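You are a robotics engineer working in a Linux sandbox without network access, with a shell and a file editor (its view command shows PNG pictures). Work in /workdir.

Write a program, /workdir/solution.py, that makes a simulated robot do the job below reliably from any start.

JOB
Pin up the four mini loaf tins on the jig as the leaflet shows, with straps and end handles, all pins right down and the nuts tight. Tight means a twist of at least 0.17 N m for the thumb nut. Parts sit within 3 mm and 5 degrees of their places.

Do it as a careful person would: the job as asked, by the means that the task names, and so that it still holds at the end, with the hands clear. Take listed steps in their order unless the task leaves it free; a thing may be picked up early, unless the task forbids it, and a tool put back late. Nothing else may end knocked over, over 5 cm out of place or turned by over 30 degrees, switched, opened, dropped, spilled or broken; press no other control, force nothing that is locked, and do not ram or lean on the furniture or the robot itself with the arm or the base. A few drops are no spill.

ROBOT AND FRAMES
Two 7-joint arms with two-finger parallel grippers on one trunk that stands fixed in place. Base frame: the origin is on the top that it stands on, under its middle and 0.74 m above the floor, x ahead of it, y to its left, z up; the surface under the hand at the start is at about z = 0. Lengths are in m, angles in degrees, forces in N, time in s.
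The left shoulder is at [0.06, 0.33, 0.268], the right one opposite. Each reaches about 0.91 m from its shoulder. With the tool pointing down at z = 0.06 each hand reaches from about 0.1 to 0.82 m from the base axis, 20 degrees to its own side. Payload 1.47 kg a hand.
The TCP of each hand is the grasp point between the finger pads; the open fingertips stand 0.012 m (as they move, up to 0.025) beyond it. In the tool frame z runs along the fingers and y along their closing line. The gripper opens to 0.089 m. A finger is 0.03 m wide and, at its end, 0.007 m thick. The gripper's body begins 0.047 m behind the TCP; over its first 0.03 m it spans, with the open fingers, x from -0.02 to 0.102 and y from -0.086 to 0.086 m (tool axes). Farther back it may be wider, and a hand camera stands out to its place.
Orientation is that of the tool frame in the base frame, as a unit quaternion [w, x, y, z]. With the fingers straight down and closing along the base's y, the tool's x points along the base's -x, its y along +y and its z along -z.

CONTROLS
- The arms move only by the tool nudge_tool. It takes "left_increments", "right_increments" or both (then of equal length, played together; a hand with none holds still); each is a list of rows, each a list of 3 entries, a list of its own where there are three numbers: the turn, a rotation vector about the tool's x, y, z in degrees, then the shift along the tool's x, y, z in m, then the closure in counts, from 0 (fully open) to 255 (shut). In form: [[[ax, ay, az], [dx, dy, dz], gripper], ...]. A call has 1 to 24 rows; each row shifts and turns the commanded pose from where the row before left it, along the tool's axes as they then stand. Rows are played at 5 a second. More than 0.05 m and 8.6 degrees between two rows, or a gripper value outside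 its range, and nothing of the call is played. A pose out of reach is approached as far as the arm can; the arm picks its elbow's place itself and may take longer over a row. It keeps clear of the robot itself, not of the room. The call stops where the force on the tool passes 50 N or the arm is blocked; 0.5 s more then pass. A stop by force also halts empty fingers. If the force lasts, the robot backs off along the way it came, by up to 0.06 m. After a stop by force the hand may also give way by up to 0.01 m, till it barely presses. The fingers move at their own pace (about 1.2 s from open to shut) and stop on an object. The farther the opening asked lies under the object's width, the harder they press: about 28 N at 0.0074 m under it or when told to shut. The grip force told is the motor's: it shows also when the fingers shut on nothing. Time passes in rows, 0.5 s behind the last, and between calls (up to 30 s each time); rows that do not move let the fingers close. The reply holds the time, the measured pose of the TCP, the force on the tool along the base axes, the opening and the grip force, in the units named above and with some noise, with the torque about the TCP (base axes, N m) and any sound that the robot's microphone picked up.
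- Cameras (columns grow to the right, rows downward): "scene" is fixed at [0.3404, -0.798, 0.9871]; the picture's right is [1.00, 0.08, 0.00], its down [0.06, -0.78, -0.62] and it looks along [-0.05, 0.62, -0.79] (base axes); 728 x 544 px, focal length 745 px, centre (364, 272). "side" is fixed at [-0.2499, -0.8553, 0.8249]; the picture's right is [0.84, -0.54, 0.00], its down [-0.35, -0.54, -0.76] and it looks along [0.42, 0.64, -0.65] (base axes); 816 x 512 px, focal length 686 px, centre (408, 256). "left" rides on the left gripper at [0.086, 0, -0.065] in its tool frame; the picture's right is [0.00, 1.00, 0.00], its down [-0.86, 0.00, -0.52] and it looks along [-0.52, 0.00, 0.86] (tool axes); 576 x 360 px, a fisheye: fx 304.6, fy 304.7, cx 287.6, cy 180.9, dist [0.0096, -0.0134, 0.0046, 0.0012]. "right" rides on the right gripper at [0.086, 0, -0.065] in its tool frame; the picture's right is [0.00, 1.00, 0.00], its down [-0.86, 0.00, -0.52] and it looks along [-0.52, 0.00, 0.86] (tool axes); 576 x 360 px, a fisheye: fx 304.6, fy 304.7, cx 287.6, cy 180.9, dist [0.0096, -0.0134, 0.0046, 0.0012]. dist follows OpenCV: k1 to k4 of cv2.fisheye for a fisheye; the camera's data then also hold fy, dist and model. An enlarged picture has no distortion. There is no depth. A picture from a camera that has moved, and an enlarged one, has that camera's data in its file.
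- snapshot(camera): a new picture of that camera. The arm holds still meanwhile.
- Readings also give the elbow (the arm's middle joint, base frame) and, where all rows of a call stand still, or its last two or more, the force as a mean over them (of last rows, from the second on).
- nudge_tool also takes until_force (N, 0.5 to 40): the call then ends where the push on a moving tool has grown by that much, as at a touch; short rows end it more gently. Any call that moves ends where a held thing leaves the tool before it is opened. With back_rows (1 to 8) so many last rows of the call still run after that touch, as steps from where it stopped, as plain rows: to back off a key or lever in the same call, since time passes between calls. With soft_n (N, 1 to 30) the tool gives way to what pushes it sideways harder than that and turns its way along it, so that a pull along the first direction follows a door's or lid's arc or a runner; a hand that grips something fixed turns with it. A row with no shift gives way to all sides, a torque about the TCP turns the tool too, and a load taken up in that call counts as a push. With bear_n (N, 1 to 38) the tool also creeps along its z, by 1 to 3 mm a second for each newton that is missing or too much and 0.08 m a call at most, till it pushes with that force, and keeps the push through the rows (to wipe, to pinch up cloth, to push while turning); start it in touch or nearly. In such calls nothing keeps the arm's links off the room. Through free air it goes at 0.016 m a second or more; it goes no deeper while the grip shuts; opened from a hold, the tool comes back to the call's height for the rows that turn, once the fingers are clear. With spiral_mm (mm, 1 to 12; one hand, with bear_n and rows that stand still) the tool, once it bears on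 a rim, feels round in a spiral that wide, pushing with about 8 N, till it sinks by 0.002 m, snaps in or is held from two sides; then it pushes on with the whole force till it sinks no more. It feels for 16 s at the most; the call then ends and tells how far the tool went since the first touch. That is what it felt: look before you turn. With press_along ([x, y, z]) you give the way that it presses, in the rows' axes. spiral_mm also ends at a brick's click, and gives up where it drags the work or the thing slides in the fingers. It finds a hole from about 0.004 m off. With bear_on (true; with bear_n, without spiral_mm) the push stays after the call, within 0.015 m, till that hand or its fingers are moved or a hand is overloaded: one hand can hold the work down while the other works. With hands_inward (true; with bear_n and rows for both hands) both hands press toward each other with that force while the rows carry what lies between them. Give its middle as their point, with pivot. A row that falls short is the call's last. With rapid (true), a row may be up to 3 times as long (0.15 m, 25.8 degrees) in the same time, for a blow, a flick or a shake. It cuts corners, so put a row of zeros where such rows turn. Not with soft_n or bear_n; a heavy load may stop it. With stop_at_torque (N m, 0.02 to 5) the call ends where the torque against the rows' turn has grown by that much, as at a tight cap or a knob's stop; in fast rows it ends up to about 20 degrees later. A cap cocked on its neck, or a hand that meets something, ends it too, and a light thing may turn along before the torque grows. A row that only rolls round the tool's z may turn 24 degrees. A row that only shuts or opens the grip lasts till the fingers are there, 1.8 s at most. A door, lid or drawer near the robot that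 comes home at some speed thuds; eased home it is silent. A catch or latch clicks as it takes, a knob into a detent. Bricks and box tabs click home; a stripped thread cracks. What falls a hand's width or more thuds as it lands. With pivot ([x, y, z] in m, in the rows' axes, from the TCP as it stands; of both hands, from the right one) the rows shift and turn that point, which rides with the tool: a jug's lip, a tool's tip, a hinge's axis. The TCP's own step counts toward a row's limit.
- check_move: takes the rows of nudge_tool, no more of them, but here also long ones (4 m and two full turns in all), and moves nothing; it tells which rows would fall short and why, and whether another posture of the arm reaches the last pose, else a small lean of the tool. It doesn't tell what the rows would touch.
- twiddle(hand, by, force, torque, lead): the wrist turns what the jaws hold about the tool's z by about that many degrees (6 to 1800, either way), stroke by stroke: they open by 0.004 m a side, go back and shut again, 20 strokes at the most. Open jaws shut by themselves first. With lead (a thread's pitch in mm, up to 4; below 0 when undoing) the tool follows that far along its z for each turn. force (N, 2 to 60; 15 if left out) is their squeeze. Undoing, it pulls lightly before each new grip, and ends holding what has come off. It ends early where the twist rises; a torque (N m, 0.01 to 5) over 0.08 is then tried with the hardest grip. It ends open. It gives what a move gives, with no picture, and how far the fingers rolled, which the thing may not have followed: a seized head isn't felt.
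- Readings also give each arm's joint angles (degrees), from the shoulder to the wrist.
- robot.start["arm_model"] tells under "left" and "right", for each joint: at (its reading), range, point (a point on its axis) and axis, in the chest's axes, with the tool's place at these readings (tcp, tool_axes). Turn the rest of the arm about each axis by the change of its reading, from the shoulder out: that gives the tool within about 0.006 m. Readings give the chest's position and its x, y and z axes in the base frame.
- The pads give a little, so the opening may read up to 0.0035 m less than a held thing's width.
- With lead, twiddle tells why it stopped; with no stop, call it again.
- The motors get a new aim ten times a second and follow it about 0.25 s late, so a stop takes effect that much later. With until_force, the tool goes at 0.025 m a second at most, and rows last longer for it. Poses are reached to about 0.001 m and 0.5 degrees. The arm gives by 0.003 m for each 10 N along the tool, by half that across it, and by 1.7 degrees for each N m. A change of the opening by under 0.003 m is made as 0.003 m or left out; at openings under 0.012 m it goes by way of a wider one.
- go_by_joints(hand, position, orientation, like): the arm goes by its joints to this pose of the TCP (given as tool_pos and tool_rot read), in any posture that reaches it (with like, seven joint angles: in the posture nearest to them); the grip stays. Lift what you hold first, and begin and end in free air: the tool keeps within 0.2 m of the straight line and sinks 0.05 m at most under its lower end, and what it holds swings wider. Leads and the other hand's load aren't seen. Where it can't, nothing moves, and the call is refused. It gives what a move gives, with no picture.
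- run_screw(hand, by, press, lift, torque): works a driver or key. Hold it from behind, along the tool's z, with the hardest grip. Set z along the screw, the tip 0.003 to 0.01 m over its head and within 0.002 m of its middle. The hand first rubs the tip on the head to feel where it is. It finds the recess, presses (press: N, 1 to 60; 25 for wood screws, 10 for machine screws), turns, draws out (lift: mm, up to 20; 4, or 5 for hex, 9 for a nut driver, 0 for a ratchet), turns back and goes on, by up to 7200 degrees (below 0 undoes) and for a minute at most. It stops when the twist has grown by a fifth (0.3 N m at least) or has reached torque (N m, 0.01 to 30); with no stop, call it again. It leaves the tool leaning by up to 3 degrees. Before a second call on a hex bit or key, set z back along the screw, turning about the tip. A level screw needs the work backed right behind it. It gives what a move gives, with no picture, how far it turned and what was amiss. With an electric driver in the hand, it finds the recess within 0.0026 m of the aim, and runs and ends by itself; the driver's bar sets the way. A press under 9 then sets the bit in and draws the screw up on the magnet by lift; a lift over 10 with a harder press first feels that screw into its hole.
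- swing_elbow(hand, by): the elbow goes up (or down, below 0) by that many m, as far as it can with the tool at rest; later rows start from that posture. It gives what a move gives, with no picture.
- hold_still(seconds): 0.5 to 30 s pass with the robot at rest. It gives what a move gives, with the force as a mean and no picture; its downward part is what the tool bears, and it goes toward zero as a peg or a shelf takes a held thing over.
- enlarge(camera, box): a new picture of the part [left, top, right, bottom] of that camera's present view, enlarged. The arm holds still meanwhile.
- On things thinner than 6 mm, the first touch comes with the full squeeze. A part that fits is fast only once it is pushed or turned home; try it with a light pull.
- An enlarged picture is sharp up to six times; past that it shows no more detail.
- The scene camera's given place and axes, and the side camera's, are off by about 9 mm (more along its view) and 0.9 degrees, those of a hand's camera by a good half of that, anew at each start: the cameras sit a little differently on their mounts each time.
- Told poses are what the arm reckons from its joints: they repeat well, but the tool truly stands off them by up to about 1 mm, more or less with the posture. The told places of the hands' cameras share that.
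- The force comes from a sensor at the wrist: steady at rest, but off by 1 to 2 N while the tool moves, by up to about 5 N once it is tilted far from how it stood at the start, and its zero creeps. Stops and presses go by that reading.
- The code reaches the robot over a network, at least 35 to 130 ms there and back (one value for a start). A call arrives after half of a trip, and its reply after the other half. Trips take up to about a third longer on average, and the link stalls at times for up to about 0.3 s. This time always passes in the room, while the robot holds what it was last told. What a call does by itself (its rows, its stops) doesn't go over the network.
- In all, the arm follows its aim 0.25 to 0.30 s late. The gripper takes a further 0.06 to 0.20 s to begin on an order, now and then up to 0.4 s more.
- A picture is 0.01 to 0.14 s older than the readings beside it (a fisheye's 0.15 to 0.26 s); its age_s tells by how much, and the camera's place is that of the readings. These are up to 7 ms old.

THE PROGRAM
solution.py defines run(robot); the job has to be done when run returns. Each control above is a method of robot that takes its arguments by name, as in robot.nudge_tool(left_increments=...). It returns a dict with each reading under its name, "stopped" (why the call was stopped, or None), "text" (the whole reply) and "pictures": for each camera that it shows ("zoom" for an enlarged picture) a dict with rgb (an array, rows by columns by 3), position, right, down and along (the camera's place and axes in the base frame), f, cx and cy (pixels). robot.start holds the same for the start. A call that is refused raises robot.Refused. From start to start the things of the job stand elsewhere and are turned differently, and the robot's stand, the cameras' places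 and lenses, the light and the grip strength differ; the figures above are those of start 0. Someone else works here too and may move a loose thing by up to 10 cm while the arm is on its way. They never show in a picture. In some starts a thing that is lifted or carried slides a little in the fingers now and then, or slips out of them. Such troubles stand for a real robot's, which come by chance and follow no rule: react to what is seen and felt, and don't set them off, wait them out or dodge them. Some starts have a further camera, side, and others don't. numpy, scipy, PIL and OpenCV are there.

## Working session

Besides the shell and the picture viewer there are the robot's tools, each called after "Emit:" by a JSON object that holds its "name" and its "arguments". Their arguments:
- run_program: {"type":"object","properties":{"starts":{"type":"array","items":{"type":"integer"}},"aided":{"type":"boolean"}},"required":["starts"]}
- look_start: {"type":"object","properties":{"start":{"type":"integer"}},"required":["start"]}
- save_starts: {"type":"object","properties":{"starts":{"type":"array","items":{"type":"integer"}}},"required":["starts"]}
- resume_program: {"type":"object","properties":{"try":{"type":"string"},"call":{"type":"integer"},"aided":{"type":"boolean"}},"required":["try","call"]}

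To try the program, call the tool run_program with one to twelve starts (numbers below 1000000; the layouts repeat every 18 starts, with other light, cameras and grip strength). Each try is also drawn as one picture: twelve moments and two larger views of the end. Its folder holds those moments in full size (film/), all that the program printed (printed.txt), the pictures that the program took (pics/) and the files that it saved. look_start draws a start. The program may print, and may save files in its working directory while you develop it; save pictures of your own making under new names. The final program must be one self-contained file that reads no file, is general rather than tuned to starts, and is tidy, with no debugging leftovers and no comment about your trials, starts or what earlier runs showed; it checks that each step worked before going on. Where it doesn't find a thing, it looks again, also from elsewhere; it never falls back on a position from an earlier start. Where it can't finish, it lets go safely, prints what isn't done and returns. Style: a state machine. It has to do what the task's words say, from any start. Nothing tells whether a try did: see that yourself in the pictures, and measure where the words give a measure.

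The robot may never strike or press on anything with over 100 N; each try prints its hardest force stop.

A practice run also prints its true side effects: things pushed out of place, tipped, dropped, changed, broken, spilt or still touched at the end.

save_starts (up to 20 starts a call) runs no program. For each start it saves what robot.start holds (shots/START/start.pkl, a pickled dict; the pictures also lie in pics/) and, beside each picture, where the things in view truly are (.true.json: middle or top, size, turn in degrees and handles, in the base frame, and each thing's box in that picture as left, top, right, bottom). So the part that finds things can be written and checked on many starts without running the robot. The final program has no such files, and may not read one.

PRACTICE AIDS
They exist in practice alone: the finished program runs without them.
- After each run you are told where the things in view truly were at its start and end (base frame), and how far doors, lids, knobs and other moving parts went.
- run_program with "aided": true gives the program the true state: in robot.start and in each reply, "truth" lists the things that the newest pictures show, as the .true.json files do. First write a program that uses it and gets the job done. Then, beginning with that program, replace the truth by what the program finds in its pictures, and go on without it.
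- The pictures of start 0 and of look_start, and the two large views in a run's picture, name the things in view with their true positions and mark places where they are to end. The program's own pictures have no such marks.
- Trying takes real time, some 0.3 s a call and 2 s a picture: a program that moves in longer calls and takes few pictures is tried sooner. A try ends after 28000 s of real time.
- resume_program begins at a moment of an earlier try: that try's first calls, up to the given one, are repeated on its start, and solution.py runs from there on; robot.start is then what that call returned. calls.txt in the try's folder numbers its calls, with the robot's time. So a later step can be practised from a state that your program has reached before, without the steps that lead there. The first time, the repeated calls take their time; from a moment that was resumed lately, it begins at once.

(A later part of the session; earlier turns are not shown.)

```bash
cd /workdir; cat src/50_seeing.py src/55_bench.py
```

```text
# ---------------------------------------------------------------------------
# Seeing the parts
# ---------------------------------------------------------------------------


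def in_sight(view, kind, place, held=False):
    """The samples of a part's outline that the picture shows past the fingers."""
    outline = kind.edges(place, view.eye, held)
    points = apply(place, outline[:, :3])
    return outline[view.shows(view.pixels(points), 4) & clear_of_fingers(view, points)]


def colouring(view, kind, place):
    """How well a turned part's colour fills its outline and ends there, from 0 to 1."""
    grid = shifts(0.021, 0.0015)[:, :3, 3]
    points = kind.centre(place) + grid @ view.camera[:3, :3].T
    points = points[view.shows(view.pixels(points)) & clear_of_fingers(view, points)]
    distance = kind.passing(*(apply(inverse(place), p) for p in (points, view.eye)), kind.profile[:2])
    tint = view.colours(points) @ kind.tint
    inside, ring = tint[distance < -0.0007], tint[(distance > 0.0012) & (distance < 0.004)]
    if min(len(inside), len(ring)) < 10:
        return 0.0
    high, low = np.median(inside), np.median(ring)
    agreement = np.mean(inside > low + 0.3 * (high - low)) - np.mean(ring > low + 0.6 * (high - low))
    return max(agreement, 0) * np.clip((high - low) / 0.25, 0, 1)


def likeness(view, kind, place, held=False):
    """Support for a part: each group of its edges must show."""
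    outline = in_sight(view, kind, place, held)
    weights, counts = np.unique(outline[:, 6], return_counts=True)
    if counts[weights == 1].sum() < (8 if held else 14):
        return 0.0
    blur = 1.2 * np.clip(round(0.0003 / view.pixel_size(place[:3, 3])), 1, 3)
    scores = [support(view, outline[outline[:, 6] == weight], place, blur) for weight in weights[counts >= 6]]
    score = min(np.mean(scores), 1.25 * min(scores))
    if isinstance(kind, Round) and not held:
        return np.sqrt(max(score, 0)) * colouring(view, kind, place)
    return score


def glimpses(view, kind, astray):
    """Rough middles and headings of the patches that have a part's colour and size.
    A flat part that is astray may lie on its like, where only its edges show."""
    square = isinstance(kind, Flat)
    step, margin = (0.003 if square else 0.002), 0.008
    height = (0.012 if astray else kind.rest) + kind.middle[2]
    above = view.eye[2] - height
    middle = view.eye[:2] + 0.5 * above * view.camera[:2, 2] / max(-view.camera[2, 2], 0.5)
    reach = np.clip(1.3 * above, 0.2, 0.42)
    colours, points, seen = view.plan(flat(*middle, height), reach, reach, step)
    tint = colours @ np.float32(kind.tint)
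    tint = np.clip(np.where(seen, tint - np.median(tint[seen]), 0), -0.1, 0.6).astype(np.float32)
    field = np.float32(edge_field(colours, 0.7, 0.03) * seen[..., None])
    count = int((np.hypot(*kind.half) + margin) / step)
    x, y = np.meshgrid(*[np.arange(-count, count + 1) * step] * 2)
    yaws = np.arange(0, 180, np.degrees(0.008 / kind.half[0])) if square else [0.0]

    def mean(image, mask):
        return cv2.filter2D(image, -1, np.float32(mask / mask.sum()))

    by_colour, by_edges = [], []
    for yaw in yaws:
        u, v, _ = np.moveaxis(apply(flat(0, 0, 0, -yaw), np.stack([x, y, 0 * x], -1)), -1, 0)
        ends, sides = abs(u) - kind.half[0], abs(v) - kind.half[1]
        outside = np.maximum(ends, sides) if square else np.hypot(u, v) - kind.half[0]
        masks = outside <= 0, (outside > 0) & (outside <= margin)
        on_face, on_rim = (mean(tint, mask) for mask in masks)
        variance = sum(mean(tint ** 2, mask) for mask in masks) / 2 - (on_face + on_rim) ** 2 / 4
        by_colour.append((on_face - on_rim) / 2 / np.sqrt(np.maximum(variance, 0) + 0.05 ** 2))
        if square and astray:
            along = field @ np.float32([np.cos(np.radians(2 * yaw)), np.sin(np.radians(2 * yaw))])
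            rim = abs(outside) < 0.6 * step
            by_edges.append(np.min([mean(along, rim & (ends > sides))]
                                   + [mean(-along, rim & (ends < sides) & (v * side > 0)) for side in (-1, 1)], 0))
    return [(points[row, column], yaws[matches[:, row, column].argmax()])
            for matches, most in ((np.array(by_colour), 24), (np.array(by_edges), 8)) if len(matches)
            for row, column in peaks(matches.max(0), 0.4, 2 * int(kind.half[1] / step) + 1)[:most]]


def resting_poses(view, kind, point, yaw, bench, astray):
    """The poses in which a part might rest with its middle seen at a point: as
    it is laid out or, if parts are astray, any way up on whatever is there."""
    poses = []
    for attitude in kind.attitudes(yaw, astray):
        for level in bench.levels if astray else [kind.rest]:
            middle = kind.centre(attitude)
            height = level + middle[2] - kind.footing(attitude)
            seen = point + (view.eye - point) * (height - point[2]) / (view.eye[2] - point[2])
            place = pose(seen - middle) @ attitude
            on_its_block = kind is PIN and level == kind.rest and lean_of(place) < 10
            if not astray or (kind.sunk(place) == on_its_block and bench.bears(apply(place, kind.hull), level)):
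                poses.append(place)
    return poses


def sift(view, kind, outline, starts, spread, seed):
    """A pose near the starts whose outline follows the picture's edges.  The best
    of many random tries are varied again and again, by less and less."""
    random, middle = np.random.default_rng(seed), pose(kind.middle)
    groups = [outline[outline[:, 6] == weight] for weight in np.unique(outline[:, 6])]
    best = np.array(starts) @ middle
    for scale in (1, 0.7, 0.5, 0.35, 0.25, 0.15):
        steps = random.normal(size=(2500, 6)) * spread * scale
        tries = best[random.integers(len(best), size=len(steps))] @ pose(steps[:, :3], steps[:, 3:])
        blur = 1.2 * np.clip(round(0.0015 * scale / view.pixel_size(best[0, :3, 3])), 1, 8)
        scores = sum(support(view, group[::1 + len(group) // 36], tries @ inverse(middle), blur) for group in groups)
        sight = view.eye - tries[:, :3, 3]
        edge_on = (sight * tries[:, :3, 2]).sum(1) < 0.2 * np.linalg.norm(sight, axis=1)
        best = tries[np.argsort(edge_on * isinstance(kind, Flat) - scores)[:80]]
    return best[0] @ inverse(middle)


def refine(view, kind, start, spread, reach=0.0012, held=False):
    """A part's exact pose close to a given one: (pose, likeness)."""
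    outline = in_sight(view, kind, start, held)
    if len(outline) < 20:
        return start, 0.0
    found = fit(view, outline, start, spread, reach)
    return found, likeness(view, kind, found, held)


def pin_down(view, kind, starts, reach, loose=False):
    """A resting part's exact pose near one of the expected ones: (pose, likeness).
    Where two poses fit alike, the plainer one wins."""
    size = view.pixel_size(starts[0][:3, 3])
    step = max(1.3 * size, reach / (5 if len(starts) > 2 else 9))
    blur = 1.2 * np.clip(round(step / size), 1, 4)
    arcs = np.arange(-int(reach / step), int(reach / step) + 1) * step if isinstance(kind, Flat) else [0]
    leads = []
    for start in starts:
        outline = in_sight(view, kind, start)
        if len(outline) >= 20:
            tries = np.vstack([shifts(reach, step) @ start @ flat(0, 0, 0, np.degrees(arc / kind.half[0]))
                               for arc in arcs])
            scores = support(view, outline[::1 + len(outline) // 70], tries, blur)
            leads.append((scores.max(), tries[scores.argmax()]))
    leads = [lead for _, lead in sorted(leads, key=lambda entry: -entry[0])[:8]]
    if loose and isinstance(kind, Flat):
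        spread = (0.005, 0.005, 0.005, 5, *[0.25 / kind.half[0]] * 2)
        leads += [sift(view, kind, kind.outline, starts, spread, seed) for seed in range(3)]
    best = starts[0], 0.0
    for lead in leads:
        oddness = loose * (lead[2, 2] < 0.99999) * (0.05 if isinstance(kind, Flat) else 0.03)
        for freedom in range(1 + loose):
            lead, score = refine(view, kind, lead, kind.spread(lead, freedom), max(1.2 * step, 0.0007))
            if kind.footing(lead) > -0.006:
                best = max(best, (lead, score - oddness - 0.07 * freedom), key=lambda entry: entry[1])
    return best


def looks_like_metal(view, kind, place):
    """Whether a flat part's face in a wide picture is no browner than the bench."""
    face = [(u * kind.half[0], v * kind.half[1], kind.top) for u in np.linspace(-0.8, 0.8, 9) for v in (-0.5, 0.5)]
    return np.median(view.colours(apply(place, face)) @ GREY) > np.median(view.channels[::8, ::8] @ GREY) - 0.1


def spot(view, kind, bench, closer=None):
    """The loose parts of a kind that a picture shows.  Parts that are astray are
    made out in enlarged pictures, which `closer` takes."""
    astray = closer is not None
    seated = [(bench.jig @ seat, 1.0) for other, seat in bench.filled if other is kind]
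    found = list(seated)

    def distinct(least):
        parts = []
        for place, score in sorted(found, key=lambda entry: -entry[1]):
            if score > least and not any(kind.overlap(other, place) for other in parts):
                parts.append(place)
        return parts

    for point, yaw in glimpses(view, kind, astray):
        pixel, sure = view.pixels(point), distinct(0.8)
        if len(sure) == sum(other is kind for other, _ in STEPS):
            break
        known = any(np.linalg.norm(view.pixels(kind.centre(place)) - pixel) * view.pixel_size(point) < kind.half[1]
                    for place in sure)
        if not known and view.shows(pixel, 12) and bench.in_range(point):
            plain = resting_poses(view, kind, point, yaw, bench, False)
            place, score = plain[0], 0.0
            if not astray:
                place, score = pin_down(view, kind, plain, 0.008)
            elif looks_like_metal(view, kind, place) if isinstance(kind, Flat) else colouring(view, kind, place) > 0.3:
                starts = resting_poses(view, kind, point, yaw, bench, True) or plain
                place, score = pin_down(closer(place, 0.028), kind, starts, 0.008, True)
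            if isinstance(kind, Round) or looks_like_metal(view, kind, place):
                found.append((place, score))
    return distinct(0.64)[len(seated):]


def in_grip(view, kind, expected):
    """A held part's pose, which may have slid between the pads: (pose, likeness)."""
    swivel = 0.1 / kind.half[0] * isinstance(kind, Flat)
    spread = (0.002, 0.0007, 0.002, 1, 2, swivel)
    near, outline = refine(view, kind, expected, spread, held=True), in_sight(view, kind, expected, True)
    if near[1] > 0.85 or len(outline) < 20:
        return near
    sunk = [shifted(expected, z=-depth) for depth in np.arange(0, 0.0121, 0.001)]
    leads = [sunk[support(view, outline, np.array(sunk), 2.4).argmax()]]
    leads += [sift(view, kind, outline, sunk, (0.005, 0.0007, 0.002, 1, 6, swivel), seed) for seed in range(3)]
    fits = [near] + [refine(view, kind, lead, spread, held=True) for lead in leads]
    return max(zip(fits, (0, 0.03, 0.1, 0.1, 0.1)), key=lambda entry: entry[0][1] - entry[1])[0]


def sight_socket(view, kind, seat):
    """The seat shifted onto the hole that a pin or a nut goes to, where that shows."""
    height, radius = kind.socket
    hole = shifted(seat, z=height)
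    sight = view.eye - hole[:3, 3]
    if sight[2] < 0.5 * np.linalg.norm(sight):
        return seat
    hole = flat(*hole[:3, 3], bearing(sight))
    found, score = locate(view, circle(0, 0, 0, radius, 24, 1, -110, 220), hole, 0.002)
    return shifted(seat, *(found - hole)[:2, 3]) if score > 0.6 and gap(found, hole) < 0.0025 else seat


# ---------------------------------------------------------------------------
# Keeping clear of the room
# ---------------------------------------------------------------------------

SIDE_WALL = 0.546   # from the jig's middle, along it
FEET = np.array([(0.06, 0.33), (0, 0), (0.06, -0.33)])      # in the base frame
# Low things round the jig as (least x, most x, least y, most y, top): its foot,
# the pins' block, the nuts' tray with its pegs, and the straps' rack.
FIXTURES = np.array([(-0.069, 0.069, -0.2, 0.2, 0.012), (-0.122, 0.041, -0.317, -0.238, 0.025),
                     (-0.122, 0.041, -0.372, -0.317, 0.004),
                     *((x - 0.003, x + 0.003, -0.359, -0.353, 0.012) for x in (-0.105, -0.062, -0.019, 0.024)),
                     (0.102, 0.182, -0.108, -0.092, 0.0142), (0.102, 0.182, 0.092, 0.108, 0.0142),
                     (0.137, 0.147, -0.1, 0.1, 0.008)])
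WORK = (-0.055, 0.055, -0.195, 0.195)
# What a part may come to lie on, and the height of its top.
SUPPORTS = np.array([(-1, 1, -1, 1, 0.0), *FIXTURES[1:3], (0.102, 0.182, -0.19, 0.19, 0.0155),
                     (*WORK, 0.016), (*WORK, 0.06)])


def beside(boxes, x, y):
    """Level distances from points to boxes; below zero inside them."""
    boxes = np.atleast_2d(boxes)[:, :, None]
    return np.max([boxes[:, 0] - x, x - boxes[:, 1], boxes[:, 2] - y, y - boxes[:, 3]], 0)


def off(boxes, x, y, z):
    """Distances from points to boxes that stand on the bench; below zero inside them."""
    apart = np.array([beside(boxes, x, y), z - np.atleast_2d(boxes)[:, 4:]])
    return np.hypot(*np.maximum(apart, 0)) + np.minimum(apart.max(0), 0)


def surroundings(x, y, z):
    """Distances from points to the leaflet behind the straps, the bowls beside it and the two walls."""
    return [np.max([0.865 * (0.191 + 0.58 * z - x), abs(y) - 0.215, z - 0.265], 0),
            np.max([0.26 - x, z - 0.06], 0), 0.385 - x, SIDE_WALL - y]


def from_feet(points):
    """Level distances from points in the base frame to the columns of the robot."""
    return np.linalg.norm(np.atleast_2d(points)[:, None, :2] - FEET, axis=-1).min(1) - 0.05


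def as_balls(points, radius=0.0):
    return np.c_[points, np.full(len(points), radius)]


def hand_balls(tool, opening):
    """Balls (x, y, z, radius) round the camera, the gripper's body and the wrist."""
    side = 0.027 + opening / 2
    balls = np.array([(0.086, 0, -0.065, 0.024), (0.05, 0, -0.1, 0.025), (-0.04, 0, -0.125, 0.036),
                      *((x, y, -0.066, 0.016) for x in (-0.009, 0.009) for y in (-side, side)),
                      (0, 0, -0.11, 0.05), (0, 0, -0.2, 0.055), (0, 0, -0.3, 0.07)])
    return np.c_[apply(tool, balls[:, :3]), balls[:, 3]]


def finger_balls(tool, opening):
    points = [(x, side * (opening / 2 + 0.0035), fingertip_reach(opening) - back)
              for x in (-0.011, 0, 0.011) for side in (-1, 1) for back in (0.004, 0.016, 0.028)]
    return as_balls(apply(tool, points), 0.004)


class Bench:
    """What is known of the work place: the jig's pose, its filled seats and the loose parts."""

    levels = np.unique(SUPPORTS[:, 4])

    def __init__(self):
        self.jig = None
        self.filled = []
        self.loose = {kind: [] for kind, _ in STEPS}

    def local(self, points):
        return apply(inverse(self.jig), points).T

    def on_jig(self, point):
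        return beside(WORK, *self.local(point)[:2]).item() < 0

    def in_range(self, point):
        """Whether a point lies before the leaflet and the bowls, and not on the robot."""
        x, y, _ = self.local(point)
        return (-0.34 < x < (0.2 if abs(y) < 0.21 else 0.3) and -0.6 < y < SIDE_WALL
                and from_feet(point).item() > 0.018)

    def level_of(self, height):
        return self.levels[abs(self.levels - height).argmin()]

    def bears(self, points, level):
        """Whether there is something of this height under any of the points."""
        x, y, _ = self.local(points)
        free = (beside(FIXTURES[FIXTURES[:, 4] > level + 0.002], x, y) > -0.002).all(0)
        return (free & (beside(SUPPORTS[SUPPORTS[:, 4] == level], x, y) < 0.003)).any()

    def clearance(self, balls):
        """Least distance between balls and the jig, the bench and what stands round it."""
        x, y, z = self.local(balls[:, :3])
        return (np.min([off((*WORK, 0.08), x, y, z)[0], z, *surroundings(x, y, z)], 0) - balls[:, 3]).min()

    def elbow_room(self, balls, part, level):
        """Least distance between balls and all that stands higher than a level:
        the robot's feet too, and the loose parts but for one."""
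        x, y, z = self.local(balls[:, :3])
        boxes = FIXTURES[FIXTURES[:, 4] > level + 0.002]
        if not self.on_jig(part[:3, 3]):
            boxes = np.vstack([boxes, (*WORK, 0.08)])
        distances = [*off(boxes, x, y, z), *surroundings(x, y, z),
                     np.maximum(from_feet(balls), z - 0.3)]
        distances += [kind.distance(apply(inverse(place), balls[:, :3]))
                      for kind, places in self.loose.items() for place in places if place is not part]
        return (np.min(distances, 0) - balls[:, 3]).min()

    def note(self, kind, places):
        """Takes in new sightings of loose parts, in place of older ones."""
        for place in places:
            self.forget(kind, place)
            self.loose[kind].append(place)

    def forget(self, kind, place):
        self.loose[kind] = [other for other in self.loose[kind] if not kind.overlap(other, place)]

    def route(self, hand, start, goal, opening):
        """Stops from one pose to another, as low as the things on the bench allow."""
        for height in (0.16, 0.21, 0.28):
            ends = [at_height(end, max(end[2, 3], height)) for end in (start, goal)]
            way = hand.path(ends[1:], 0.04, 15, ends[0])
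            if self.clearance(np.vstack([hand_balls(tool, opening) for tool in way])) > 0.008:
                break
        return [*ends, goal]

    def carrying_routes(self, hand, kind, start, goal, held):
        """Ways to bring a held part over a goal, the safest first: low, and beside
        the jig rather than over it, so that a part which slips comes to no harm."""
        end = inverse(self.jig) @ goal
        x, y, _ = self.local((start @ held)[:3, 3])
        goal_x, goal_y, _ = end[:3, 3]
        low = max([kind.cruise] + [kind.highest(place) + 0.008 for place in self.loose[kind]])
        high = max(0.095, kind.lowest(end) + kind.depth + 0.019)
        last = high if self.on_jig(goal[:3, 3]) else low
        lane = max(0.095 + abs(apply(end, kind.hull)[:, 0] - goal_x).max(), 0.117)
        entry = np.sign(y) * np.clip(abs(y), 0.21 + np.hypot(*kind.half), 0.3) if abs(y) > 0.2 else y
        lanes = sorted((-lane, lane), key=lambda side: abs(side - goal_x) + 0.2 * abs(side - x))
        plans = [[(goal_x, goal_y, low)],
                 *([(side, entry, low), (side, goal_y, low), (side, goal_y, last), (goal_x, goal_y, last)]
                   for side in lanes),
                 *([(x, y, height), (goal_x, goal_y, height)] for height in (high, 0.14))]
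        for plan in plans:
            stops = [self.jig @ shifted(end, px - goal_x, py - goal_y, pz - kind.lowest(end)) @ inverse(held)
                     for px, py, pz in plan]
            load = np.vstack([apply(tool @ held, kind.hull) for tool in hand.path(stops, 0.02, 10, start)])
            if plan[0][2] >= high or self.clearance(as_balls(load)) > 0.007:
                yield stops + [shifted(goal, z=kind.depth + 0.008) @ inverse(held)]

    def passable(self, hand, stops, opening):
        """Whether hand and arm get through the stops without touching the room."""
        tools = hand.path(stops, 0.06, 15)
        postures = hand.arm.follow(hand.read("joint angles"), tools)
        for track, margin in (([hand_balls(tool, opening) for tool in tools], 0.003),
                              ([hand.arm.balls(angles) for angles in postures], 0.012)):
            room = [self.clearance(balls) for balls in track]
            if min(room) < min(margin, room[0] - 0.002):
                return False
        return hand.reaches(stops)


def strain(hand, tool):
    """A cost that grows as a pose nears the limits of the arm or the robot's own feet."""
    wrist = tool @ pose(WRIST)
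    radius = hand.radius(wrist)
    near = from_feet(apply(tool, [(0, 0, 0), (0.07, 0, -0.065), (0, 0, -0.15)])).min()
    inward = -tool[:2, 2] @ (wrist[:2, 3] - hand.shoulder) / radius
    return (25 * max(0.25 - radius, 0) + 25 * max(radius - 0.66, 0) + 15 * max(0.12 - near, 0)
            + 6 * max(inward - 0.35, 0) + (hand.twist(tool) / 180) ** 4)


def viewpoints(hand, target, distance):
    """Tool poses whose camera looks at a target, as (cost, pose), the handiest first."""
    found = []
    for turn in range(-135, 136, 45):
        for tilt in (0, 15):
            axes = fingers_down((0, 0, 0), hand.heading(flat(*target)) + turn, tilt)
            tool = pose(target - apply(axes @ CAMERA_MOUNT, (0, -0.1 * distance, distance))) @ axes
            cramped = 10 * max(0.33 - hand.radius(tool @ pose(WRIST)), 0)
            found.append((strain(hand, tool) + cramped + abs(turn) / 400 - tilt / 100, tool))
    return sorted(found, key=lambda entry: entry[0])
```

```bash
cd /workdir; cat src/57_plans.py; sed -n 1,200p src/60_job.py
```

```text
# ---------------------------------------------------------------------------
# Choosing how to move a part
# ---------------------------------------------------------------------------

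# Open places on the bench, from the jig, where a part may be laid by.
LAY_BYS = [(0, 0.3), (0.11, 0.3), (-0.11, 0.3), (0, 0.4), (0.11, 0.4),
           (-0.15, 0.1), (-0.15, -0.08), (0.17, -0.3)]
MOST_COST = 9


@dataclass
class Errand:
    """One way to move a part."""
    cost: float
    hand: Hand
    part: np.ndarray
    grip: np.ndarray        # the tool's pose in the part's frame
    goals: list             # where it may go, the handiest first

    @property
    def pick(self):
        return self.part @ self.grip


class Planner:
    """Rates the ways to bring the loose parts of one kind to one seat."""

    def __init__(self, bench, hands, kind, seat):
        self.bench, self.hands, self.kind, self.seat = bench, hands, kind, seat
        self.misses = []    # hands and tool poses that have been tried in vain

    def awkwardness(self, hand, tools, opening, part):
        """The cost of working at a part with the tool in these poses."""
        body = np.vstack([hand_balls(tool, opening) for tool in tools])
        fingers = np.vstack([finger_balls(tool, opening) for tool in tools])
        room = min(self.bench.clearance(body),
                   self.bench.elbow_room(np.vstack([body, fingers]), part, self.kind.footing(part)))
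        if room < 0.001:
            return np.inf
        return strain(hand, tools[0]) + 100 * max(0.012 - room, 0) + 4 * self.repeats(hand, tools[0])

    def repeats(self, hand, tool):
        """How often a hand has tried much the same pose in vain."""
        return sum(other is hand and gap(miss, tool) < 0.012 and np.trace(miss[:3, :3].T @ tool[:3, :3]) > 2.96
                   for other, miss in self.misses)

    def picks(self, hand, part, source):
        """(cost, pose of the part, grip) for each way to take a part that is now at `source`."""
        for effort, frame, grip in self.kind.grips(part):
            cost = effort + self.awkwardness(hand, [frame @ grip], self.kind.opening, source)
            if cost < MOST_COST:
                yield cost, frame, grip

    def errands(self, hand, part, goals, source):
        """The ways to bring a part to one of the goals, which are (cost, pose) pairs."""
        kind = self.kind
        goals = [(cost, goal @ flat(0, 0, 0, spin)) for cost, goal in goals
                 for spin in range(0, 360, kind.period if goal[2, 2] > 0.95 else 180)]
        for cost, frame, grip in self.picks(hand, part, source):
            ends, twist = [], hand.twist(frame @ grip)
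            for extra, goal in goals:
                put = goal @ grip
                swung = kind is STRAP and abs(wrap(yaw_of(goal) - yaw_of(part))) > 90
                if (put[2, 2] < 0 and lean_of(put) < (46 if kind is PIN else 31) and not swung
                        and self.bench.clearance(hand_balls(put, kind.opening)) > 0.004):
                    ends.append((extra + strain(hand, put) + abs(hand.twist(put) - twist) / 400
                                 + lean_of(put) / 60 + max(lean_of(put) - 30, 0) / 10, goal))
            if ends:
                ends.sort(key=lambda end: end[0])
                yield Errand(cost + ends[0][0], hand, frame, grip, [goal for _, goal in ends[:3]])

    def onward(self, part, source):
        """The ways to the seat from a pose."""
        return [errand for hand in self.hands
                for errand in self.errands(hand, part, [(0, hand.jig @ self.seat)], source)]

    def to_seat(self):
        """Errands straight to the seat: what lies in the way on the jig goes first, then the nearest."""
        errands = []
        for part in self.bench.loose[self.kind]:
            for errand in self.onward(part, part):
                errand.cost += 4 * gap(part, self.bench.jig @ self.seat) - 3 * self.bench.on_jig(part[:3, 3])
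                errands.append(errand)
        return errands

    def to_lay_by(self):
        """Errands that lay a part by in the open, so that it can be taken afresh.
        One that stands on its head is leant over until it topples."""
        kind, bench, errands = self.kind, self.bench, []
        lying = 0 if isinstance(kind, Flat) else kind.lying
        for part in bench.loose[kind]:
            rated = []
            for (x, y), yaw in product(LAY_BYS, range(0, 360, 30)):
                place, release = (bench.jig @ flat(x, y, 0, yaw) @ kind.on_table(lean)
                                  for lean in (lying, 110 if part[2, 2] < -0.95 else lying))
                if bench.elbow_room(as_balls(apply(place, kind.hull)), part, 0) > 0.025:
                    rated += [(errand, release) for errand in best_of(self.onward(place, part))[:1]]
            rated.sort(key=lambda entry: entry[0].cost)
            goals = list(islice(((errand.cost - rated[0][0].cost, release) for errand, release in rated[:30]
                                 if self.way_in(errand, kind.opening)), 8))
            errands += [errand for hand in self.hands for errand in self.errands(hand, part, goals, part)]
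        return errands

    def drags(self):
        """Errands that slide a part, under the shut fingertips, to where it can be taken."""
        kind, bench, errands = self.kind, self.bench, []
        for part in bench.loose[kind]:
            hull, level, rated = apply(part, kind.hull), kind.footing(part), []
            least = min(bench.elbow_room(as_balls(hull), part, level), 0.003) - 0.002
            for angle in range(0, 360, 15):
                for length in (0.005, 0.012, 0.025, 0.05, 0.08, 0.11):
                    way = apply(flat(0, 0, 0, yaw_of(bench.jig) + angle), (length, 0, 0))
                    track = np.vstack([hull + share * way for share in np.linspace(0, 1, 12)])
                    goal = shifted(part, *way)
                    if (bench.elbow_room(as_balls(track), part, level) < least
                            or not bench.in_range(goal[:3, 3]) or not bench.bears(hull + way, bench.level_of(level))):
                        break
                    costs = [cost for hand in self.hands for cost, _, _ in self.picks(hand, goal, part)]
                    rated += [(min(costs) + 8 * length, way)] if costs else []
            for extra, way in sorted(rated, key=lambda entry: entry[0])[:6]:
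                top = (*kind.centre(part)[:2] - 0.4 * kind.half[1] * way[:2] / np.linalg.norm(way), hull[:, 2].max())
                for hand, facing, tilt in product(self.hands, range(0, 360, 30), (0, 20, -20)):
                    tool = fingers_down(top, facing, tilt) @ pose((0.014 * np.sign(tilt), 0, -FINGERTIP))
                    cost = self.awkwardness(hand, [shifted(tool, *share * way) for share in (0, 0.3, 0.6, 1)], 0, part)
                    errands.append(Errand((extra + cost) / 2 + abs(tilt) / 60, hand, part,
                                          inverse(part) @ tool, [shifted(part, *way)]))
        return errands

    def way_in(self, errand, opening):
        """Stops to where the fingers point at an errand's part, if the arm gets on to it."""
        hand = errand.hand
        stops = self.bench.route(hand, hand.aim, errand.pick @ pose((0, 0, -self.kind.hover)), opening)
        return stops if self.bench.passable(hand, stops + [errand.pick], opening) else None


def best_of(errands):
    return sorted((errand for errand in errands if errand.cost < MOST_COST), key=lambda errand: errand.cost)


# ---------------------------------------------------------------------------
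# The job, as a state machine: each state is a method that returns the next.
# ---------------------------------------------------------------------------

# Calibration views: turn from the arm's heading, tilt, height, place along the jig.
CALIBRATION_VIEWS = [(130, 0, 0.14, 0), (45, 0, 0.13, 0.08), (-45, 0, 0.14, -0.08),
                     (-130, 0, 0.13, 0), (-90, 25, 0.16, 0.06), (-30, 0, 0.19, -0.05)]
# Places on the bench, from the jig, that a search looks at.
LOOKOUTS = [(0.03, 0.32), (-0.16, 0.2), (-0.15, 0.42), (0.14, 0.42), (0.14, 0), (-0.14, -0.03),
            (-0.04, -0.3), (0.15, -0.3), (-0.18, -0.24), (0.03, -0.46)]
MOST_SETBACKS = 16      # for one part
MOST_RETRIES = 2        # with one grip, or with a part that has been set in


class Job:
    def __init__(self, robot):
        self.robot = robot
        self.hands = [Hand(robot, side) for side in ("left", "right")]
        self.hand = None
        self.bench = Bench()
        self.spills = {kind: [] for kind, _ in STEPS}   # where parts went astray
        self.setbacks, self.lookouts, self.retries = [], [], 0
        self.kind = self.planner = self.errand = None
        self.goal = None        # where the part in hand goes
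        self.held = None        # its pose in the tool's frame
        self.to_seat = False    # whether the goal is its seat
        self.set_in = False     # whether it has been let go there
        self.tight = False

    def run(self):
        state = self.find_jig
        while state:
            try:
                state = state()
            except (Setback, self.robot.Refused) as trouble:
                self.setbacks.append(str(trouble))
                state = self.recover if len(self.setbacks) < MOST_SETBACKS else self.give_up

    # -- getting about -------------------------------------------------------

    def park(self, hand):
        """Takes a hand up and out of the other's way."""
        if hand.side == "left":
            goal = fingers_down((*(hand.shoulder + (0.32, -0.03)), 0.6), 0)
        else:
            goal = fingers_down((*(hand.shoulder + (0.25, -0.24)), 0.42), -45)
        hand.raise_elbow()
        hand.move(at_height(hand.aim, max(hand.aim[2, 3], 0.16)), goal)

    def use(self, hand):
        if hand is not self.hand:
            self.hand = self.hands[1 - self.hands.index(hand)]
            self.park(self.hand)
            self.hand = hand
        if hand.jig is not None:
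            self.bench.jig = hand.jig
        hand.raise_elbow()

    def able_hands(self):
        return [hand for hand in self.hands if hand.jig is not None]

    def travel(self, goal):
        """Goes to a pose over the top of things, if there is a way."""
        hand, opening = self.hand, self.hand.read("width")
        stops = self.bench.route(hand, hand.aim, goal, opening)
        if not self.bench.passable(hand, stops, opening):
            return False
        hand.move(*stops, settle=2)
        return True

    def look_at(self, target, distance, skip=0):
        """A wide picture of a place on the bench, or None if no hand gets there."""
        choices = {hand: viewpoints(hand, target, distance) for hand in self.able_hands()}
        for hand in sorted(choices, key=lambda h: choices[h][0][0] + 0.5 * (h is not self.hand)):
            self.use(hand)
            for _, tool in choices[hand][skip:skip + 8]:
                if self.bench.clearance(hand_balls(tool, OPEN)) > 0.02 and self.travel(tool):
                    hand.open_to(OPEN)
                    return hand.snapshot()
        return None

    def closer(self, place, reach):
        """An enlarged picture of a part and its surroundings."""
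        points = apply(place, self.kind.hull)
        return self.hand.look(np.vstack([points + (x, y, 0) for x in (-reach, reach) for y in (-reach, reach)]))

    def back_off(self):
        hand = self.hand
        hand.adopt()
        if hand.aim[2, 3] < 0.15:
            hand.move(hand.aim @ pose((0, 0, -0.04)), step=0.015)

    # -- states: getting ready -----------------------------------------------

    def find_jig(self):
        self.use(self.hands[0])
        hand = self.hand
        start = min(self.robot.start["left_tool_pos"][1], 0.45)
        views = [(start, 0), (start - 0.15, -30), (start, 40), (start - 0.3, 0)]
        for y, facing in np.roll(views, -len(self.setbacks), 0):
            hand.move(fingers_down((0.4, y, 0.36), facing, 12), settle=1)
            jig, match = spot_jig(hand.snapshot())
            if match > 0.5:
                self.bench.jig = jig
                return self.calibrate
        raise Setback("the jig was not found")

    def calibrate(self):
        """Each hand that works at the jig learns its camera's mount from the formers' holes."""
        for hand in self.hands:
            if hand.jig is None and hand.radius(self.bench.jig) < 0.55:
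                self.use(hand)
                self.calibrate_hand(hand)
        if not self.able_hands():
            raise Setback("the jig is out of reach")
        return self.next_step

    def calibrate_hand(self, hand):
        jig, shots, misfit = self.bench.jig, [], None
        way_round = 1 if hand.twist_now() > 0 else -1
        for turn, tilt, height, y in CALIBRATION_VIEWS:
            axes = fingers_down((0, 0, 0), hand.heading(jig) + way_round * turn, tilt)
            if self.travel(pose(apply(jig, (0, y, FORMER_TOP)) - apply(axes, (0, 0, height - FORMER_TOP))) @ axes):
                view = hand.look(apply(jig, FORMER_HOLES), 30)
                sightings = sight_former_holes(view, jig, (0.03, 0.016, 0.008)[min(len(shots), 2)])
                if len(sightings) >= 3:
                    shots.append((view, sightings))
                    hand.mount, jig, misfit = solve_mount(shots, at_height(jig, 0))
        if len(shots) < 4 or misfit > 0.0005:
            hand.mount = CAMERA_MOUNT
            raise Setback(f"the {hand.side} camera did not make out the formers' holes")
        hand.jig = self.bench.jig = jig

    # -- states: fetching a part ---------------------------------------------

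    def next_step(self):
        if len(self.bench.filled) == len(STEPS):
            return self.retreat
        self.kind, seat = STEPS[len(self.bench.filled)]
        self.planner = Planner(self.bench, self.able_hands(), self.kind, seat)
        self.setbacks, self.set_in = [], False
        self.begin_search()
        return self.approach if self.bench.loose[self.kind] else self.search

    def begin_search(self):
        spills = self.spills[self.kind][::-1]
        middle = spills[0] if spills else self.kind.supply
        others = sorted(LOOKOUTS, key=lambda place: np.linalg.norm(np.subtract(place, middle)))
        self.lookouts = [(place, skip) for skip in (0, 3, 6) for place in spills[:3] + others]

    def lose(self, place):
        """Notes that a part has gone astray near a pose."""
        self.bench.forget(self.kind, place)
        self.spills[self.kind].append(self.bench.local(place[:3, 3])[:2])
        self.held, self.set_in = None, False
        self.begin_search()

    def search(self):
        """Looks from one place after another until a part is seen."""
        kind = self.kind
        if not self.lookouts:
            self.setbacks.append(f"no {kind.name} was found that can be taken")
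            return self.give_up
        place, skip = self.lookouts.pop(0)
        if skip and not self.spills[kind]:
            self.spills[kind].append(kind.supply)
        view = self.look_at(apply(self.bench.jig, (*place, 0.02)), 0.34 if isinstance(kind, Flat) else 0.23, skip)
        if view is None:
            return self.search
        self.bench.note(kind, spot(view, kind, self.bench, self.closer if self.spills[kind] else None))
        return self.approach if self.bench.loose[kind] else self.search

    def lifted(self, errand):
        """The tool's pose with an errand's part raised to where it is carried."""
        return shifted(errand.pick, z=max(self.kind.cruise - self.kind.lowest(errand.part), 0.015))

    def try_out(self, errands, opening):
        """Takes a hand to the start of one errand after another, the handiest first."""
        planner = self.planner
        choices = {hand: best for hand in self.able_hands()
                   if (best := best_of([errand for errand in errands if errand.hand is hand]))}
        for hand in sorted(choices, key=lambda h: choices[h][0].cost + 0.4 * (h is not self.hand)):
            self.use(hand)
            known = [planner.repeats(hand, errand.pick) for errand in choices[hand]]
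            untried = (errand for errand, count in zip(choices[hand], known)
                       if planner.repeats(hand, errand.pick) == count)
            for errand in islice(untried, 24):
                planner.misses.append((hand, errand.pick))
                if way_in := planner.way_in(errand, opening):
                    self.errand = errand
                    hand.closure = hand.counts(opening)
                    hand.move(*way_in, settle=2)
                    yield errand

    def approach(self):
        """Points the fingers at a part that can be taken to the seat, or else to a lay-by."""
        kind, bench = self.kind, self.bench
        for self.to_seat, plan in ((True, self.planner.to_seat), (False, self.planner.to_lay_by)):
```

```bash
cd /workdir; sed -n 200,440p src/60_job.py
```

```text
        for self.to_seat, plan in ((True, self.planner.to_seat), (False, self.planner.to_lay_by)):
            for errand in self.try_out(plan(), kind.opening):
                hand, lift = errand.hand, self.lifted(errand)
                for self.goal in errand.goals:
                    if any(bench.passable(hand, [errand.pick, lift, *route, self.goal @ errand.grip], kind.opening)
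                           for route in bench.carrying_routes(hand, kind, lift, self.goal, inverse(errand.grip))):
                        return self.examine
        return self.drag

    def look_again(self):
        """Measures the errand's part anew; returns whether it was much as expected."""
        kind, bench, errand = self.kind, self.bench, self.errand
        view, astray = self.closer(errand.part, 0.01), bool(self.spills[kind])
        starts = [errand.part]
        if astray:
            starts += resting_poses(view, kind, kind.centre(errand.part), yaw_of(errand.part), bench, True)
        found, score = pin_down(view, kind, starts, 0.01, astray)
        if score < 0.58:
            self.lose(errand.part)
            raise Setback(f"the {kind.name} was no longer where it had been seen")
        bench.forget(kind, errand.part)
        bench.note(kind, [found])
        spin = bearing(errand.part[:3, 1] @ found[:3, :3]) - 90
        if isinstance(kind, Flat) or abs(found[2, 2]) < 0.95:
            spin = 180 * round(spin / 180) * (kind.period < 360)
        found = found @ flat(0, 0, 0, spin)
        change = inverse(errand.part) @ found
        if np.linalg.norm(turn_of(change)) > 12:
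            raise Setback(f"the {kind.name} lay otherwise than it had seemed")
        errand.part = found
        return np.linalg.norm(change[:3, 3]) < 0.005 and np.linalg.norm(turn_of(change)) < 4

    def examine(self):
        """A last look at the part, which may have been moved."""
        for _ in range(3):
            if self.look_again():
                break
            self.hand.move(self.errand.pick @ pose((0, 0, -self.kind.hover)), settle=2)
        self.hand.move(self.errand.pick @ pose((0, 0, -0.6 * self.kind.hover)))
        return self.grasp

    def grasp(self):
        kind, hand, errand = self.kind, self.hand, self.errand
        if hand.feel(errand.pick, 5, 0.003 if self.spills[kind] else 0.005) > 0.0045:
            self.lose(errand.part)
            raise Setback(f"the fingers met something on the way to the {kind.name}")
        hand.shut()
        if not hand.holds(kind.width):
            self.lose(errand.part)
            raise Setback(f"the fingers did not close on the {kind.name}")
        self.planner.misses.pop()
        self.bench.forget(kind, errand.part)
        held = inverse(hand.measured()) @ errand.part
        self.held, self.retries = shifted(held, y=-apply(held, kind.pinched)[1]), 0
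        hand.move(self.lifted(errand), step=0.012)
        return self.carry

    def drag(self):
        """Slides a part that the fingers cannot get round to where they can."""
        kind, bench = self.kind, self.bench
        for errand in self.try_out(self.planner.drags(), 0.004):
            hand, way = errand.hand, (errand.goals[0] - errand.part)[:3, 3]
            overshoot = 1 + 0.005 / np.linalg.norm(way)     # the part lags behind the fingers
            if bench.passable(hand, [errand.pick, shifted(errand.pick, *way * overshoot)], 0.004):
                self.look_again()
                hand.move(shifted(errand.pick, z=0.015))
                hand.feel(shifted(errand.pick, z=-0.006), 3, 0.002)
                bench.forget(kind, errand.part)
                self.lose(shifted(errand.part, *way))
                hand.bear(5, 5, hand.path([shifted(hand.aim, *way * overshoot)], 0.006, 8))
                hand.move(shifted(hand.aim, z=0.03), step=0.01)
                raise Setback(f"the {kind.name} lay where it could not be gripped")
        bench.loose[kind] = []
        return self.search

    # -- states: setting it in -----------------------------------------------

    def tool_for(self, goal, above=0.0):
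        return shifted(goal, z=above) @ inverse(self.held)

    def carry(self):
        kind, hand = self.kind, self.hand
        for route in self.bench.carrying_routes(hand, kind, hand.aim, self.goal, self.held):
            if self.bench.passable(hand, route, kind.width):
                hand.move(*route, step=0.03, settle=2)
                return self.align if self.to_seat else self.lay_by
        raise Setback(f"there was no way to carry the {kind.name}")

    def set_down(self):
        """Lowers the held part until it touches, and lets go."""
        hand, place = self.hand, self.hand.aim @ self.held
        hand.feel(shifted(hand.aim, z=-self.kind.lowest(place) - 0.01), 3, 0.0025)
        self.lose(place)
        hand.open_to(max(self.kind.opening, hand.read("width") + 0.008))

    def lay_by(self):
        self.set_down()
        raise Setback(f"the {self.kind.name} had to be gripped afresh")

    def align(self):
        """Measures the part in the fingers and brings it exactly over its seat."""
        kind, hand = self.kind, self.hand
        for _ in range(3):
            if not hand.holds(kind.width):
                raise Setback(f"the {kind.name} slipped")
            expected = hand.measured() @ self.held
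            view = hand.look(np.vstack([apply(expected, kind.hull), self.goal[:3, 3]]), 25)
            found, score = in_grip(view, kind, expected)
            if score < 0.45:
                raise Setback(f"the {kind.name} was not made out between the fingers")
            self.held = inverse(view.tool) @ found
            if isinstance(kind, Round):
                self.goal = sight_socket(view, kind, self.goal)
            over = self.tool_for(self.goal, kind.depth + 0.008)
            small = np.linalg.norm((over - hand.aim)[:3, 3]) < 0.004
            hand.move(over, step=0.01, settle=0 if small else 2)
            if small:
                break
        return self.insert

    def insert(self):
        kind, hand = self.kind, self.hand
        home = self.tool_for(self.goal)
        slack = 0.004 if lean_of(home) < 32 else 0.009      # slanting fingers touch down first

        def stuck():
            return hand.measured()[2, 3] - home[2, 3] > slack

        hand.move(shifted(home, z=kind.depth + 0.004), step=0.01)
        hand.feel(shifted(home, z=-0.002), 4, 0.0025)
        if stuck():
            hand.bear(8, 10)
        if stuck():
            hand.bear(12 if kind is PIN else 8, 2, spiral_mm=3.5)
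        if stuck() or not hand.holds(kind.width):
            raise Setback(f"the {kind.name} did not go onto its seat")
        hand.open_to(kind.width + 0.013)
        self.held, self.set_in, self.tight, self.retries = None, True, False, 0
        return self.tighten if kind is NUT else self.check

    def tighten(self):
        """Runs the nut down with the fingers upright over the stud."""
        hand = self.hand
        hand.open_to(NUT.opening)
        height = self.goal[2, 3] + 0.044
        for _ in range(7):
            hand.move(fingers_down((*self.goal[:2, 3], height), yaw_of(hand.aim)), step=0.01)
            self.tight = hand.twiddle(NUT_TORQUE)
            if self.tight:
                return self.check
            height = max(hand.aim[2, 3], self.goal[2, 3] + 0.045 - NUT_TRAVEL)
        raise Setback("the thumb nut did not get tight")

    def check(self):
        """Looks whether a flat part sits in its place; feels whether a pin or a nut is down."""
        kind, hand = self.kind, self.hand
        hand.move(shifted(hand.aim, z=kind.hover), step=0.02, settle=2)
        if isinstance(kind, Flat):
            found, score = pin_down(self.closer(self.goal, 0.005), kind, [self.goal], 0.005)
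            if score < 0.35 or gap(found, self.goal) > 0.003:
                raise Setback(f"the {kind.name} was not seen in its place")
        else:
            proud = self.touch_top(shifted(self.goal, z=kind.top - NUT_TRAVEL * (kind is NUT)))
            if proud < -0.004:
                self.lose(self.goal)
                raise Setback(f"the {kind.name} was not felt in its place")
            if kind is NUT and not self.tight:
                return self.tighten
            if proud > 0.0015:
                self.tight = False
                if kind is PIN and self.retries == MOST_RETRIES:
                    self.lose(self.goal)
                    self.bench.note(kind, [shifted(self.goal, z=proud)])
                raise Setback(f"the {kind.name} was not right down")
        self.bench.filled.append(STEPS[len(self.bench.filled)])
        return self.next_step

    def touch_top(self, top):
        """Presses on a seated part with shut fingers; returns how far it stands proud."""
        hand = self.hand
        hand.closure = hand.counts(0.004)
        tool = fingers_down(top[:3, 3] + (0, 0, fingertip_reach(0.004)), yaw_of(hand.aim))
        hand.move(shifted(tool, z=0.025), settle=3)
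        hand.move(shifted(tool, z=0.011), step=0.01)
        hand.feel(shifted(tool, z=-0.006), 6 + 6 * self.retries, 0.002)
        proud = hand.measured()[2, 3] - tool[2, 3]
        hand.move(shifted(tool, z=0.02), step=0.01)
        return proud

    # -- states: trouble and the end -----------------------------------------

    def recover(self):
        """Finds out where the part is now, and goes on from there."""
        kind, hand = self.kind, self.hand
        if kind is None:
            self.back_off()
            return self.find_jig
        self.retries += 1
        if self.held is not None:
            hand.shut()
            place = hand.measured() @ self.held
            if not hand.is_empty():
                if self.retries > 2 * MOST_RETRIES:
                    return self.lay_by
                if self.retries > MOST_RETRIES or not hand.holds(kind.width):
                    self.goal, self.to_seat = self.errand.part, False
                hand.move(shifted(hand.aim, z=0.015), step=0.01)
                return self.carry
            self.lose(place)
            self.set_in, self.tight, self.retries = self.to_seat and gap(place, self.goal) < 0.008, False, 1
        if hand.read("width") < kind.opening - 0.003:
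            hand.open_to(kind.opening)
        self.back_off()
        if self.set_in and self.retries > MOST_RETRIES:
            self.lose(self.goal)
        return self.check if self.set_in else self.search

    def give_up(self):
        left = Counter(kind.name for kind, _ in STEPS[len(self.bench.filled):])
        print(f"Stopped because {self.setbacks[-1]}. Not done:",
              ", ".join(f"{count} x {name}" for name, count in left.items()))
        return self.retreat

    def retreat(self):
        """Lets go of whatever is held and takes the hand clear."""
        hand = self.hand
        for action in (lambda: self.held is None or hand.is_empty() or self.set_down(),
                       self.back_off, lambda: self.park(hand), lambda: hand.open_to(OPEN)):
            try:
                action()
            except (Setback, self.robot.Refused) as trouble:
                print(f"While getting clear, {trouble}.")
        return None


def run(robot):
    Job(robot).run()
```

```bash
cd /workdir; cat w/show.sh; wc -l runs/016_start*/out.txt; grep -n "#50[0-9] " runs/016_start2/out.txt | head -3; awk '/#50[2-9] /{f=1} f' runs/016_start2/out.txt | cut -c1-220 | head -70
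```

```text
#!/bin/bash
# show.sh run_start from_step [lines]
grep -v "no way" /workdir/runs/$1/out.txt | cut -c1-175 | awk "/======== $2 /{f=1} f" | head -${3:-40}
   799 runs/016_start1/out.txt
   462 runs/016_start12/out.txt
   628 runs/016_start13/out.txt
   391 runs/016_start2/out.txt
  2280 total
311: 672.0 #502 carry w 0.0135 f 28.2
313:      #505 in_grip 0.82 d [-0.  -0.  -0.2] [ 0.3 -0.6  0. ] 
314:      #505 sight_socket [0. 0.]
 672.0 #502 carry w 0.0135 f 28.2
         no way (room) carry r [0.29 0.17 0.12] f-0 l-35
      #505 in_grip 0.82 d [-0.  -0.  -0.2] [ 0.3 -0.6  0. ] 
      #505 sight_socket [0. 0.]
      #508 nudge_tool {'until_force': 4} [0.2884, 0.1664, 0.0891] F [0.6, -0.6, 0.9] w 0.0135 row 11 (right): touch 
 685.1 #509 check [0.2884, 0.1664, 0.0891]
      #513 nudge_tool {'until_force': 6} [0.2694, 0.1668, 0.1067] F [0.0, -0.5, 0.9] w 0.0045 row 9 (right): touch 
      #514 touch_top -1.2
 693.6 #514 next_step ======== 13 pin [0.032 0.117]
 693.6 #514 approach 
      #514 to_seat 4 errands [('l', 5.3), ('r', 5.5), ('r', 6.0)]
      #519 look 0.71 d [-9.2  1.4  4.2] (0.109 -0.261 z4 l87 y65) 
 700.0 #519 recover !!!!!!!! the pin lay otherwise than it had seemed
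      #520 nudge_tool {} [0.3802, -0.241, 0.0523] F [0.0, -0.9, -0.4] w 0.0249 None ["right hand out of reach, approached as far as the arm can:row 1 (row 1: the arm would meet the robot's body; short by 0.01 m and 0.0 d
 701.7 #520 recover !!!!!!!! the right arm did not get there (out of reach)
      #521 nudge_tool {} [0.3802, -0.241, 0.0522] F [0.0, -1.0, -0.5] w 0.0249 None ["right hand out of reach, approached as far as the arm can:row 1 (row 1: the arm would meet the robot's body; short by 0.013 m and 0.0 
 702.5 #521 recover !!!!!!!! the right arm did not get there (out of reach)
      #522 nudge_tool {} [0.3802, -0.241, 0.0522] F [0.0, -0.9, -0.5] w 0.0249 None ["right hand out of reach, approached as far as the arm can:row 1 (row 1: the arm would meet the robot's body; short by 0.013 m and 0.0 
 703.3 #522 recover !!!!!!!! the right arm did not get there (out of reach)
      #523 nudge_tool {} [0.3802, -0.241, 0.0522] F [0.1, -0.9, -0.4] w 0.0249 None ["right hand out of reach, approached as far as the arm can:row 1 (row 1: the arm would meet the robot's body; short by 0.013 m and 0.0 
 704.2 #523 recover !!!!!!!! the right arm did not get there (out of reach)
      #524 nudge_tool {} [0.3802, -0.241, 0.0522] F [0.0, -0.9, -0.5] w 0.0249 None ["right hand out of reach, approached as far as the arm can:row 1 (row 1: the arm would meet the robot's body; short by 0.013 m and 0.0 
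 705.0 #524 recover !!!!!!!! the right arm did not get there (out of reach)
      #525 nudge_tool {} [0.3802, -0.241, 0.0522] F [0.1, -0.8, -0.6] w 0.0249 None ["right hand out of reach, approached as far as the arm can:row 1 (row 1: the arm would meet the robot's body; short by 0.013 m and 0.0 
 705.8 #525 recover !!!!!!!! the right arm did not get there (out of reach)
      #526 nudge_tool {} [0.3802, -0.241, 0.0522] F [0.1, -0.8, -0.4] w 0.0249 None ["right hand out of reach, approached as far as the arm can:row 1 (row 1: the arm would meet the robot's body; short by 0.013 m and 0.0 
 706.7 #526 recover !!!!!!!! the right arm did not get there (out of reach)
      #527 nudge_tool {} [0.3802, -0.241, 0.0522] F [0.1, -0.9, -0.5] w 0.0249 None ["right hand out of reach, approached as far as the arm can:row 1 (row 1: the arm would meet the robot's body; short by 0.013 m and 0.0 
 707.5 #527 recover !!!!!!!! the right arm did not get there (out of reach)
      #528 nudge_tool {} [0.3802, -0.241, 0.0522] F [0.0, -0.9, -0.4] w 0.0249 None ["right hand out of reach, approached as far as the arm can:row 1 (row 1: the arm would meet the robot's body; short by 0.013 m and 0.0 
 708.3 #528 recover !!!!!!!! the right arm did not get there (out of reach)
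      #529 nudge_tool {} [0.3802, -0.241, 0.0522] F [0.1, -0.9, -0.5] w 0.0249 None ["right hand out of reach, approached as far as the arm can:row 1 (row 1: the arm would meet the robot's body; short by 0.013 m and 0.0 
 709.2 #529 recover !!!!!!!! the right arm did not get there (out of reach)
      #530 nudge_tool {} [0.3802, -0.241, 0.0522] F [0.1, -0.9, -0.4] w 0.0249 None ["right hand out of reach, approached as far as the arm can:row 1 (row 1: the arm would meet the robot's body; short by 0.013 m and 0.0 
 710.0 #530 recover !!!!!!!! the right arm did not get there (out of reach)
      #531 nudge_tool {} [0.3802, -0.241, 0.0522] F [0.0, -0.9, -0.5] w 0.0249 None ["right hand out of reach, approached as far as the arm can:row 1 (row 1: the arm would meet the robot's body; short by 0.013 m and 0.0 
 710.9 #531 recover !!!!!!!! the right arm did not get there (out of reach)
      #532 nudge_tool {} [0.3802, -0.241, 0.0522] F [0.0, -0.9, -0.5] w 0.0249 None ["right hand out of reach, approached as far as the arm can:row 1 (row 1: the arm would meet the robot's body; short by 0.013 m and 0.0 
 711.7 #532 recover !!!!!!!! the right arm did not get there (out of reach)
      #533 nudge_tool {} [0.3802, -0.241, 0.0522] F [0.0, -0.9, -0.5] w 0.0249 None ["right hand out of reach, approached as far as the arm can:row 1 (row 1: the arm would meet the robot's body; short by 0.013 m and 0.0 
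 712.5 #533 recover !!!!!!!! the right arm did not get there (out of reach)
      #534 nudge_tool {} [0.3802, -0.241, 0.0522] F [0.0, -0.9, -0.5] w 0.0249 None ["right hand out of reach, approached as far as the arm can:row 1 (row 1: the arm would meet the robot's body; short by 0.013 m and 0.0 
 713.4 #534 give_up !!!!!!!! the right arm did not get there (out of reach)
!!!!!!!! SKIPPED pin
      #535 nudge_tool {} [0.3802, -0.241, 0.0522] F [0.1, -0.9, -0.5] w 0.0249 None ["right hand out of reach, approached as far as the arm can:row 1 (row 1: the arm would meet the robot's body; short by 0.013 m and 0.0 
 714.2 #535 give_up !!!!!!!! the right arm did not get there (out of reach)
!!!!!!!! SKIPPED pin
      #536 nudge_tool {} [0.3802, -0.241, 0.0522] F [0.0, -0.8, -0.4] w 0.0249 None ["right hand out of reach, approached as far as the arm can:row 1 (row 1: the arm would meet the robot's body; short by 0.013 m and 0.0 
 715.0 #536 give_up !!!!!!!! the right arm did not get there (out of reach)
!!!!!!!! SKIPPED pin
      #537 nudge_tool {} [0.3802, -0.241, 0.0522] F [0.1, -0.9, -0.5] w 0.0249 None ["right hand out of reach, approached as far as the arm can:row 1 (row 1: the arm would meet the robot's body; short by 0.013 m and 0.0 
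 715.9 #537 give_up !!!!!!!! the right arm did not get there (out of reach)
!!!!!!!! SKIPPED pin
      #538 nudge_tool {} [0.3802, -0.241, 0.0522] F [0.0, -0.8, -0.5] w 0.0249 None ["right hand out of reach, approached as far as the arm can:row 1 (row 1: the arm would meet the robot's body; short by 0.013 m and 0.0 
 716.7 #538 give_up !!!!!!!! the right arm did not get there (out of reach)
!!!!!!!! SKIPPED pin
      #539 nudge_tool {} [0.3802, -0.241, 0.0522] F [0.0, -0.9, -0.5] w 0.0249 None ["right hand out of reach, approached as far as the arm can:row 1 (row 1: the arm would meet the robot's body; short by 0.013 m and 0.0 
 717.5 #539 give_up !!!!!!!! the right arm did not get there (out of reach)
!!!!!!!! SKIPPED pin
      #540 nudge_tool {} [0.3802, -0.241, 0.0522] F [0.0, -0.9, -0.5] w 0.0249 None ["right hand out of reach, approached as far as the arm can:row 1 (row 1: the arm would meet the robot's body; short by 0.013 m and 0.0 
 718.4 #540 give_up !!!!!!!! the right arm did not get there (out of reach)
!!!!!!!! SKIPPED pin
      #541 nudge_tool {} [0.3802, -0.241, 0.0522] F [0.0, -0.9, -0.5] w 0.0249 None ["right hand out of reach, approached as far as the arm can:row 1 (row 1: the arm would meet the robot's body; short by 0.013 m and 0.0 
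 719.2 #541 give_up !!!!!!!! the right arm did not get there (out of reach)
!!!!!!!! SKIPPED pin
Traceback (most recent call last):
  File "solution.py", line 1935, in run
    try: _run(robot)
         ~~~~^^^^^^^
  File "solution.py", line 1830, in run
```

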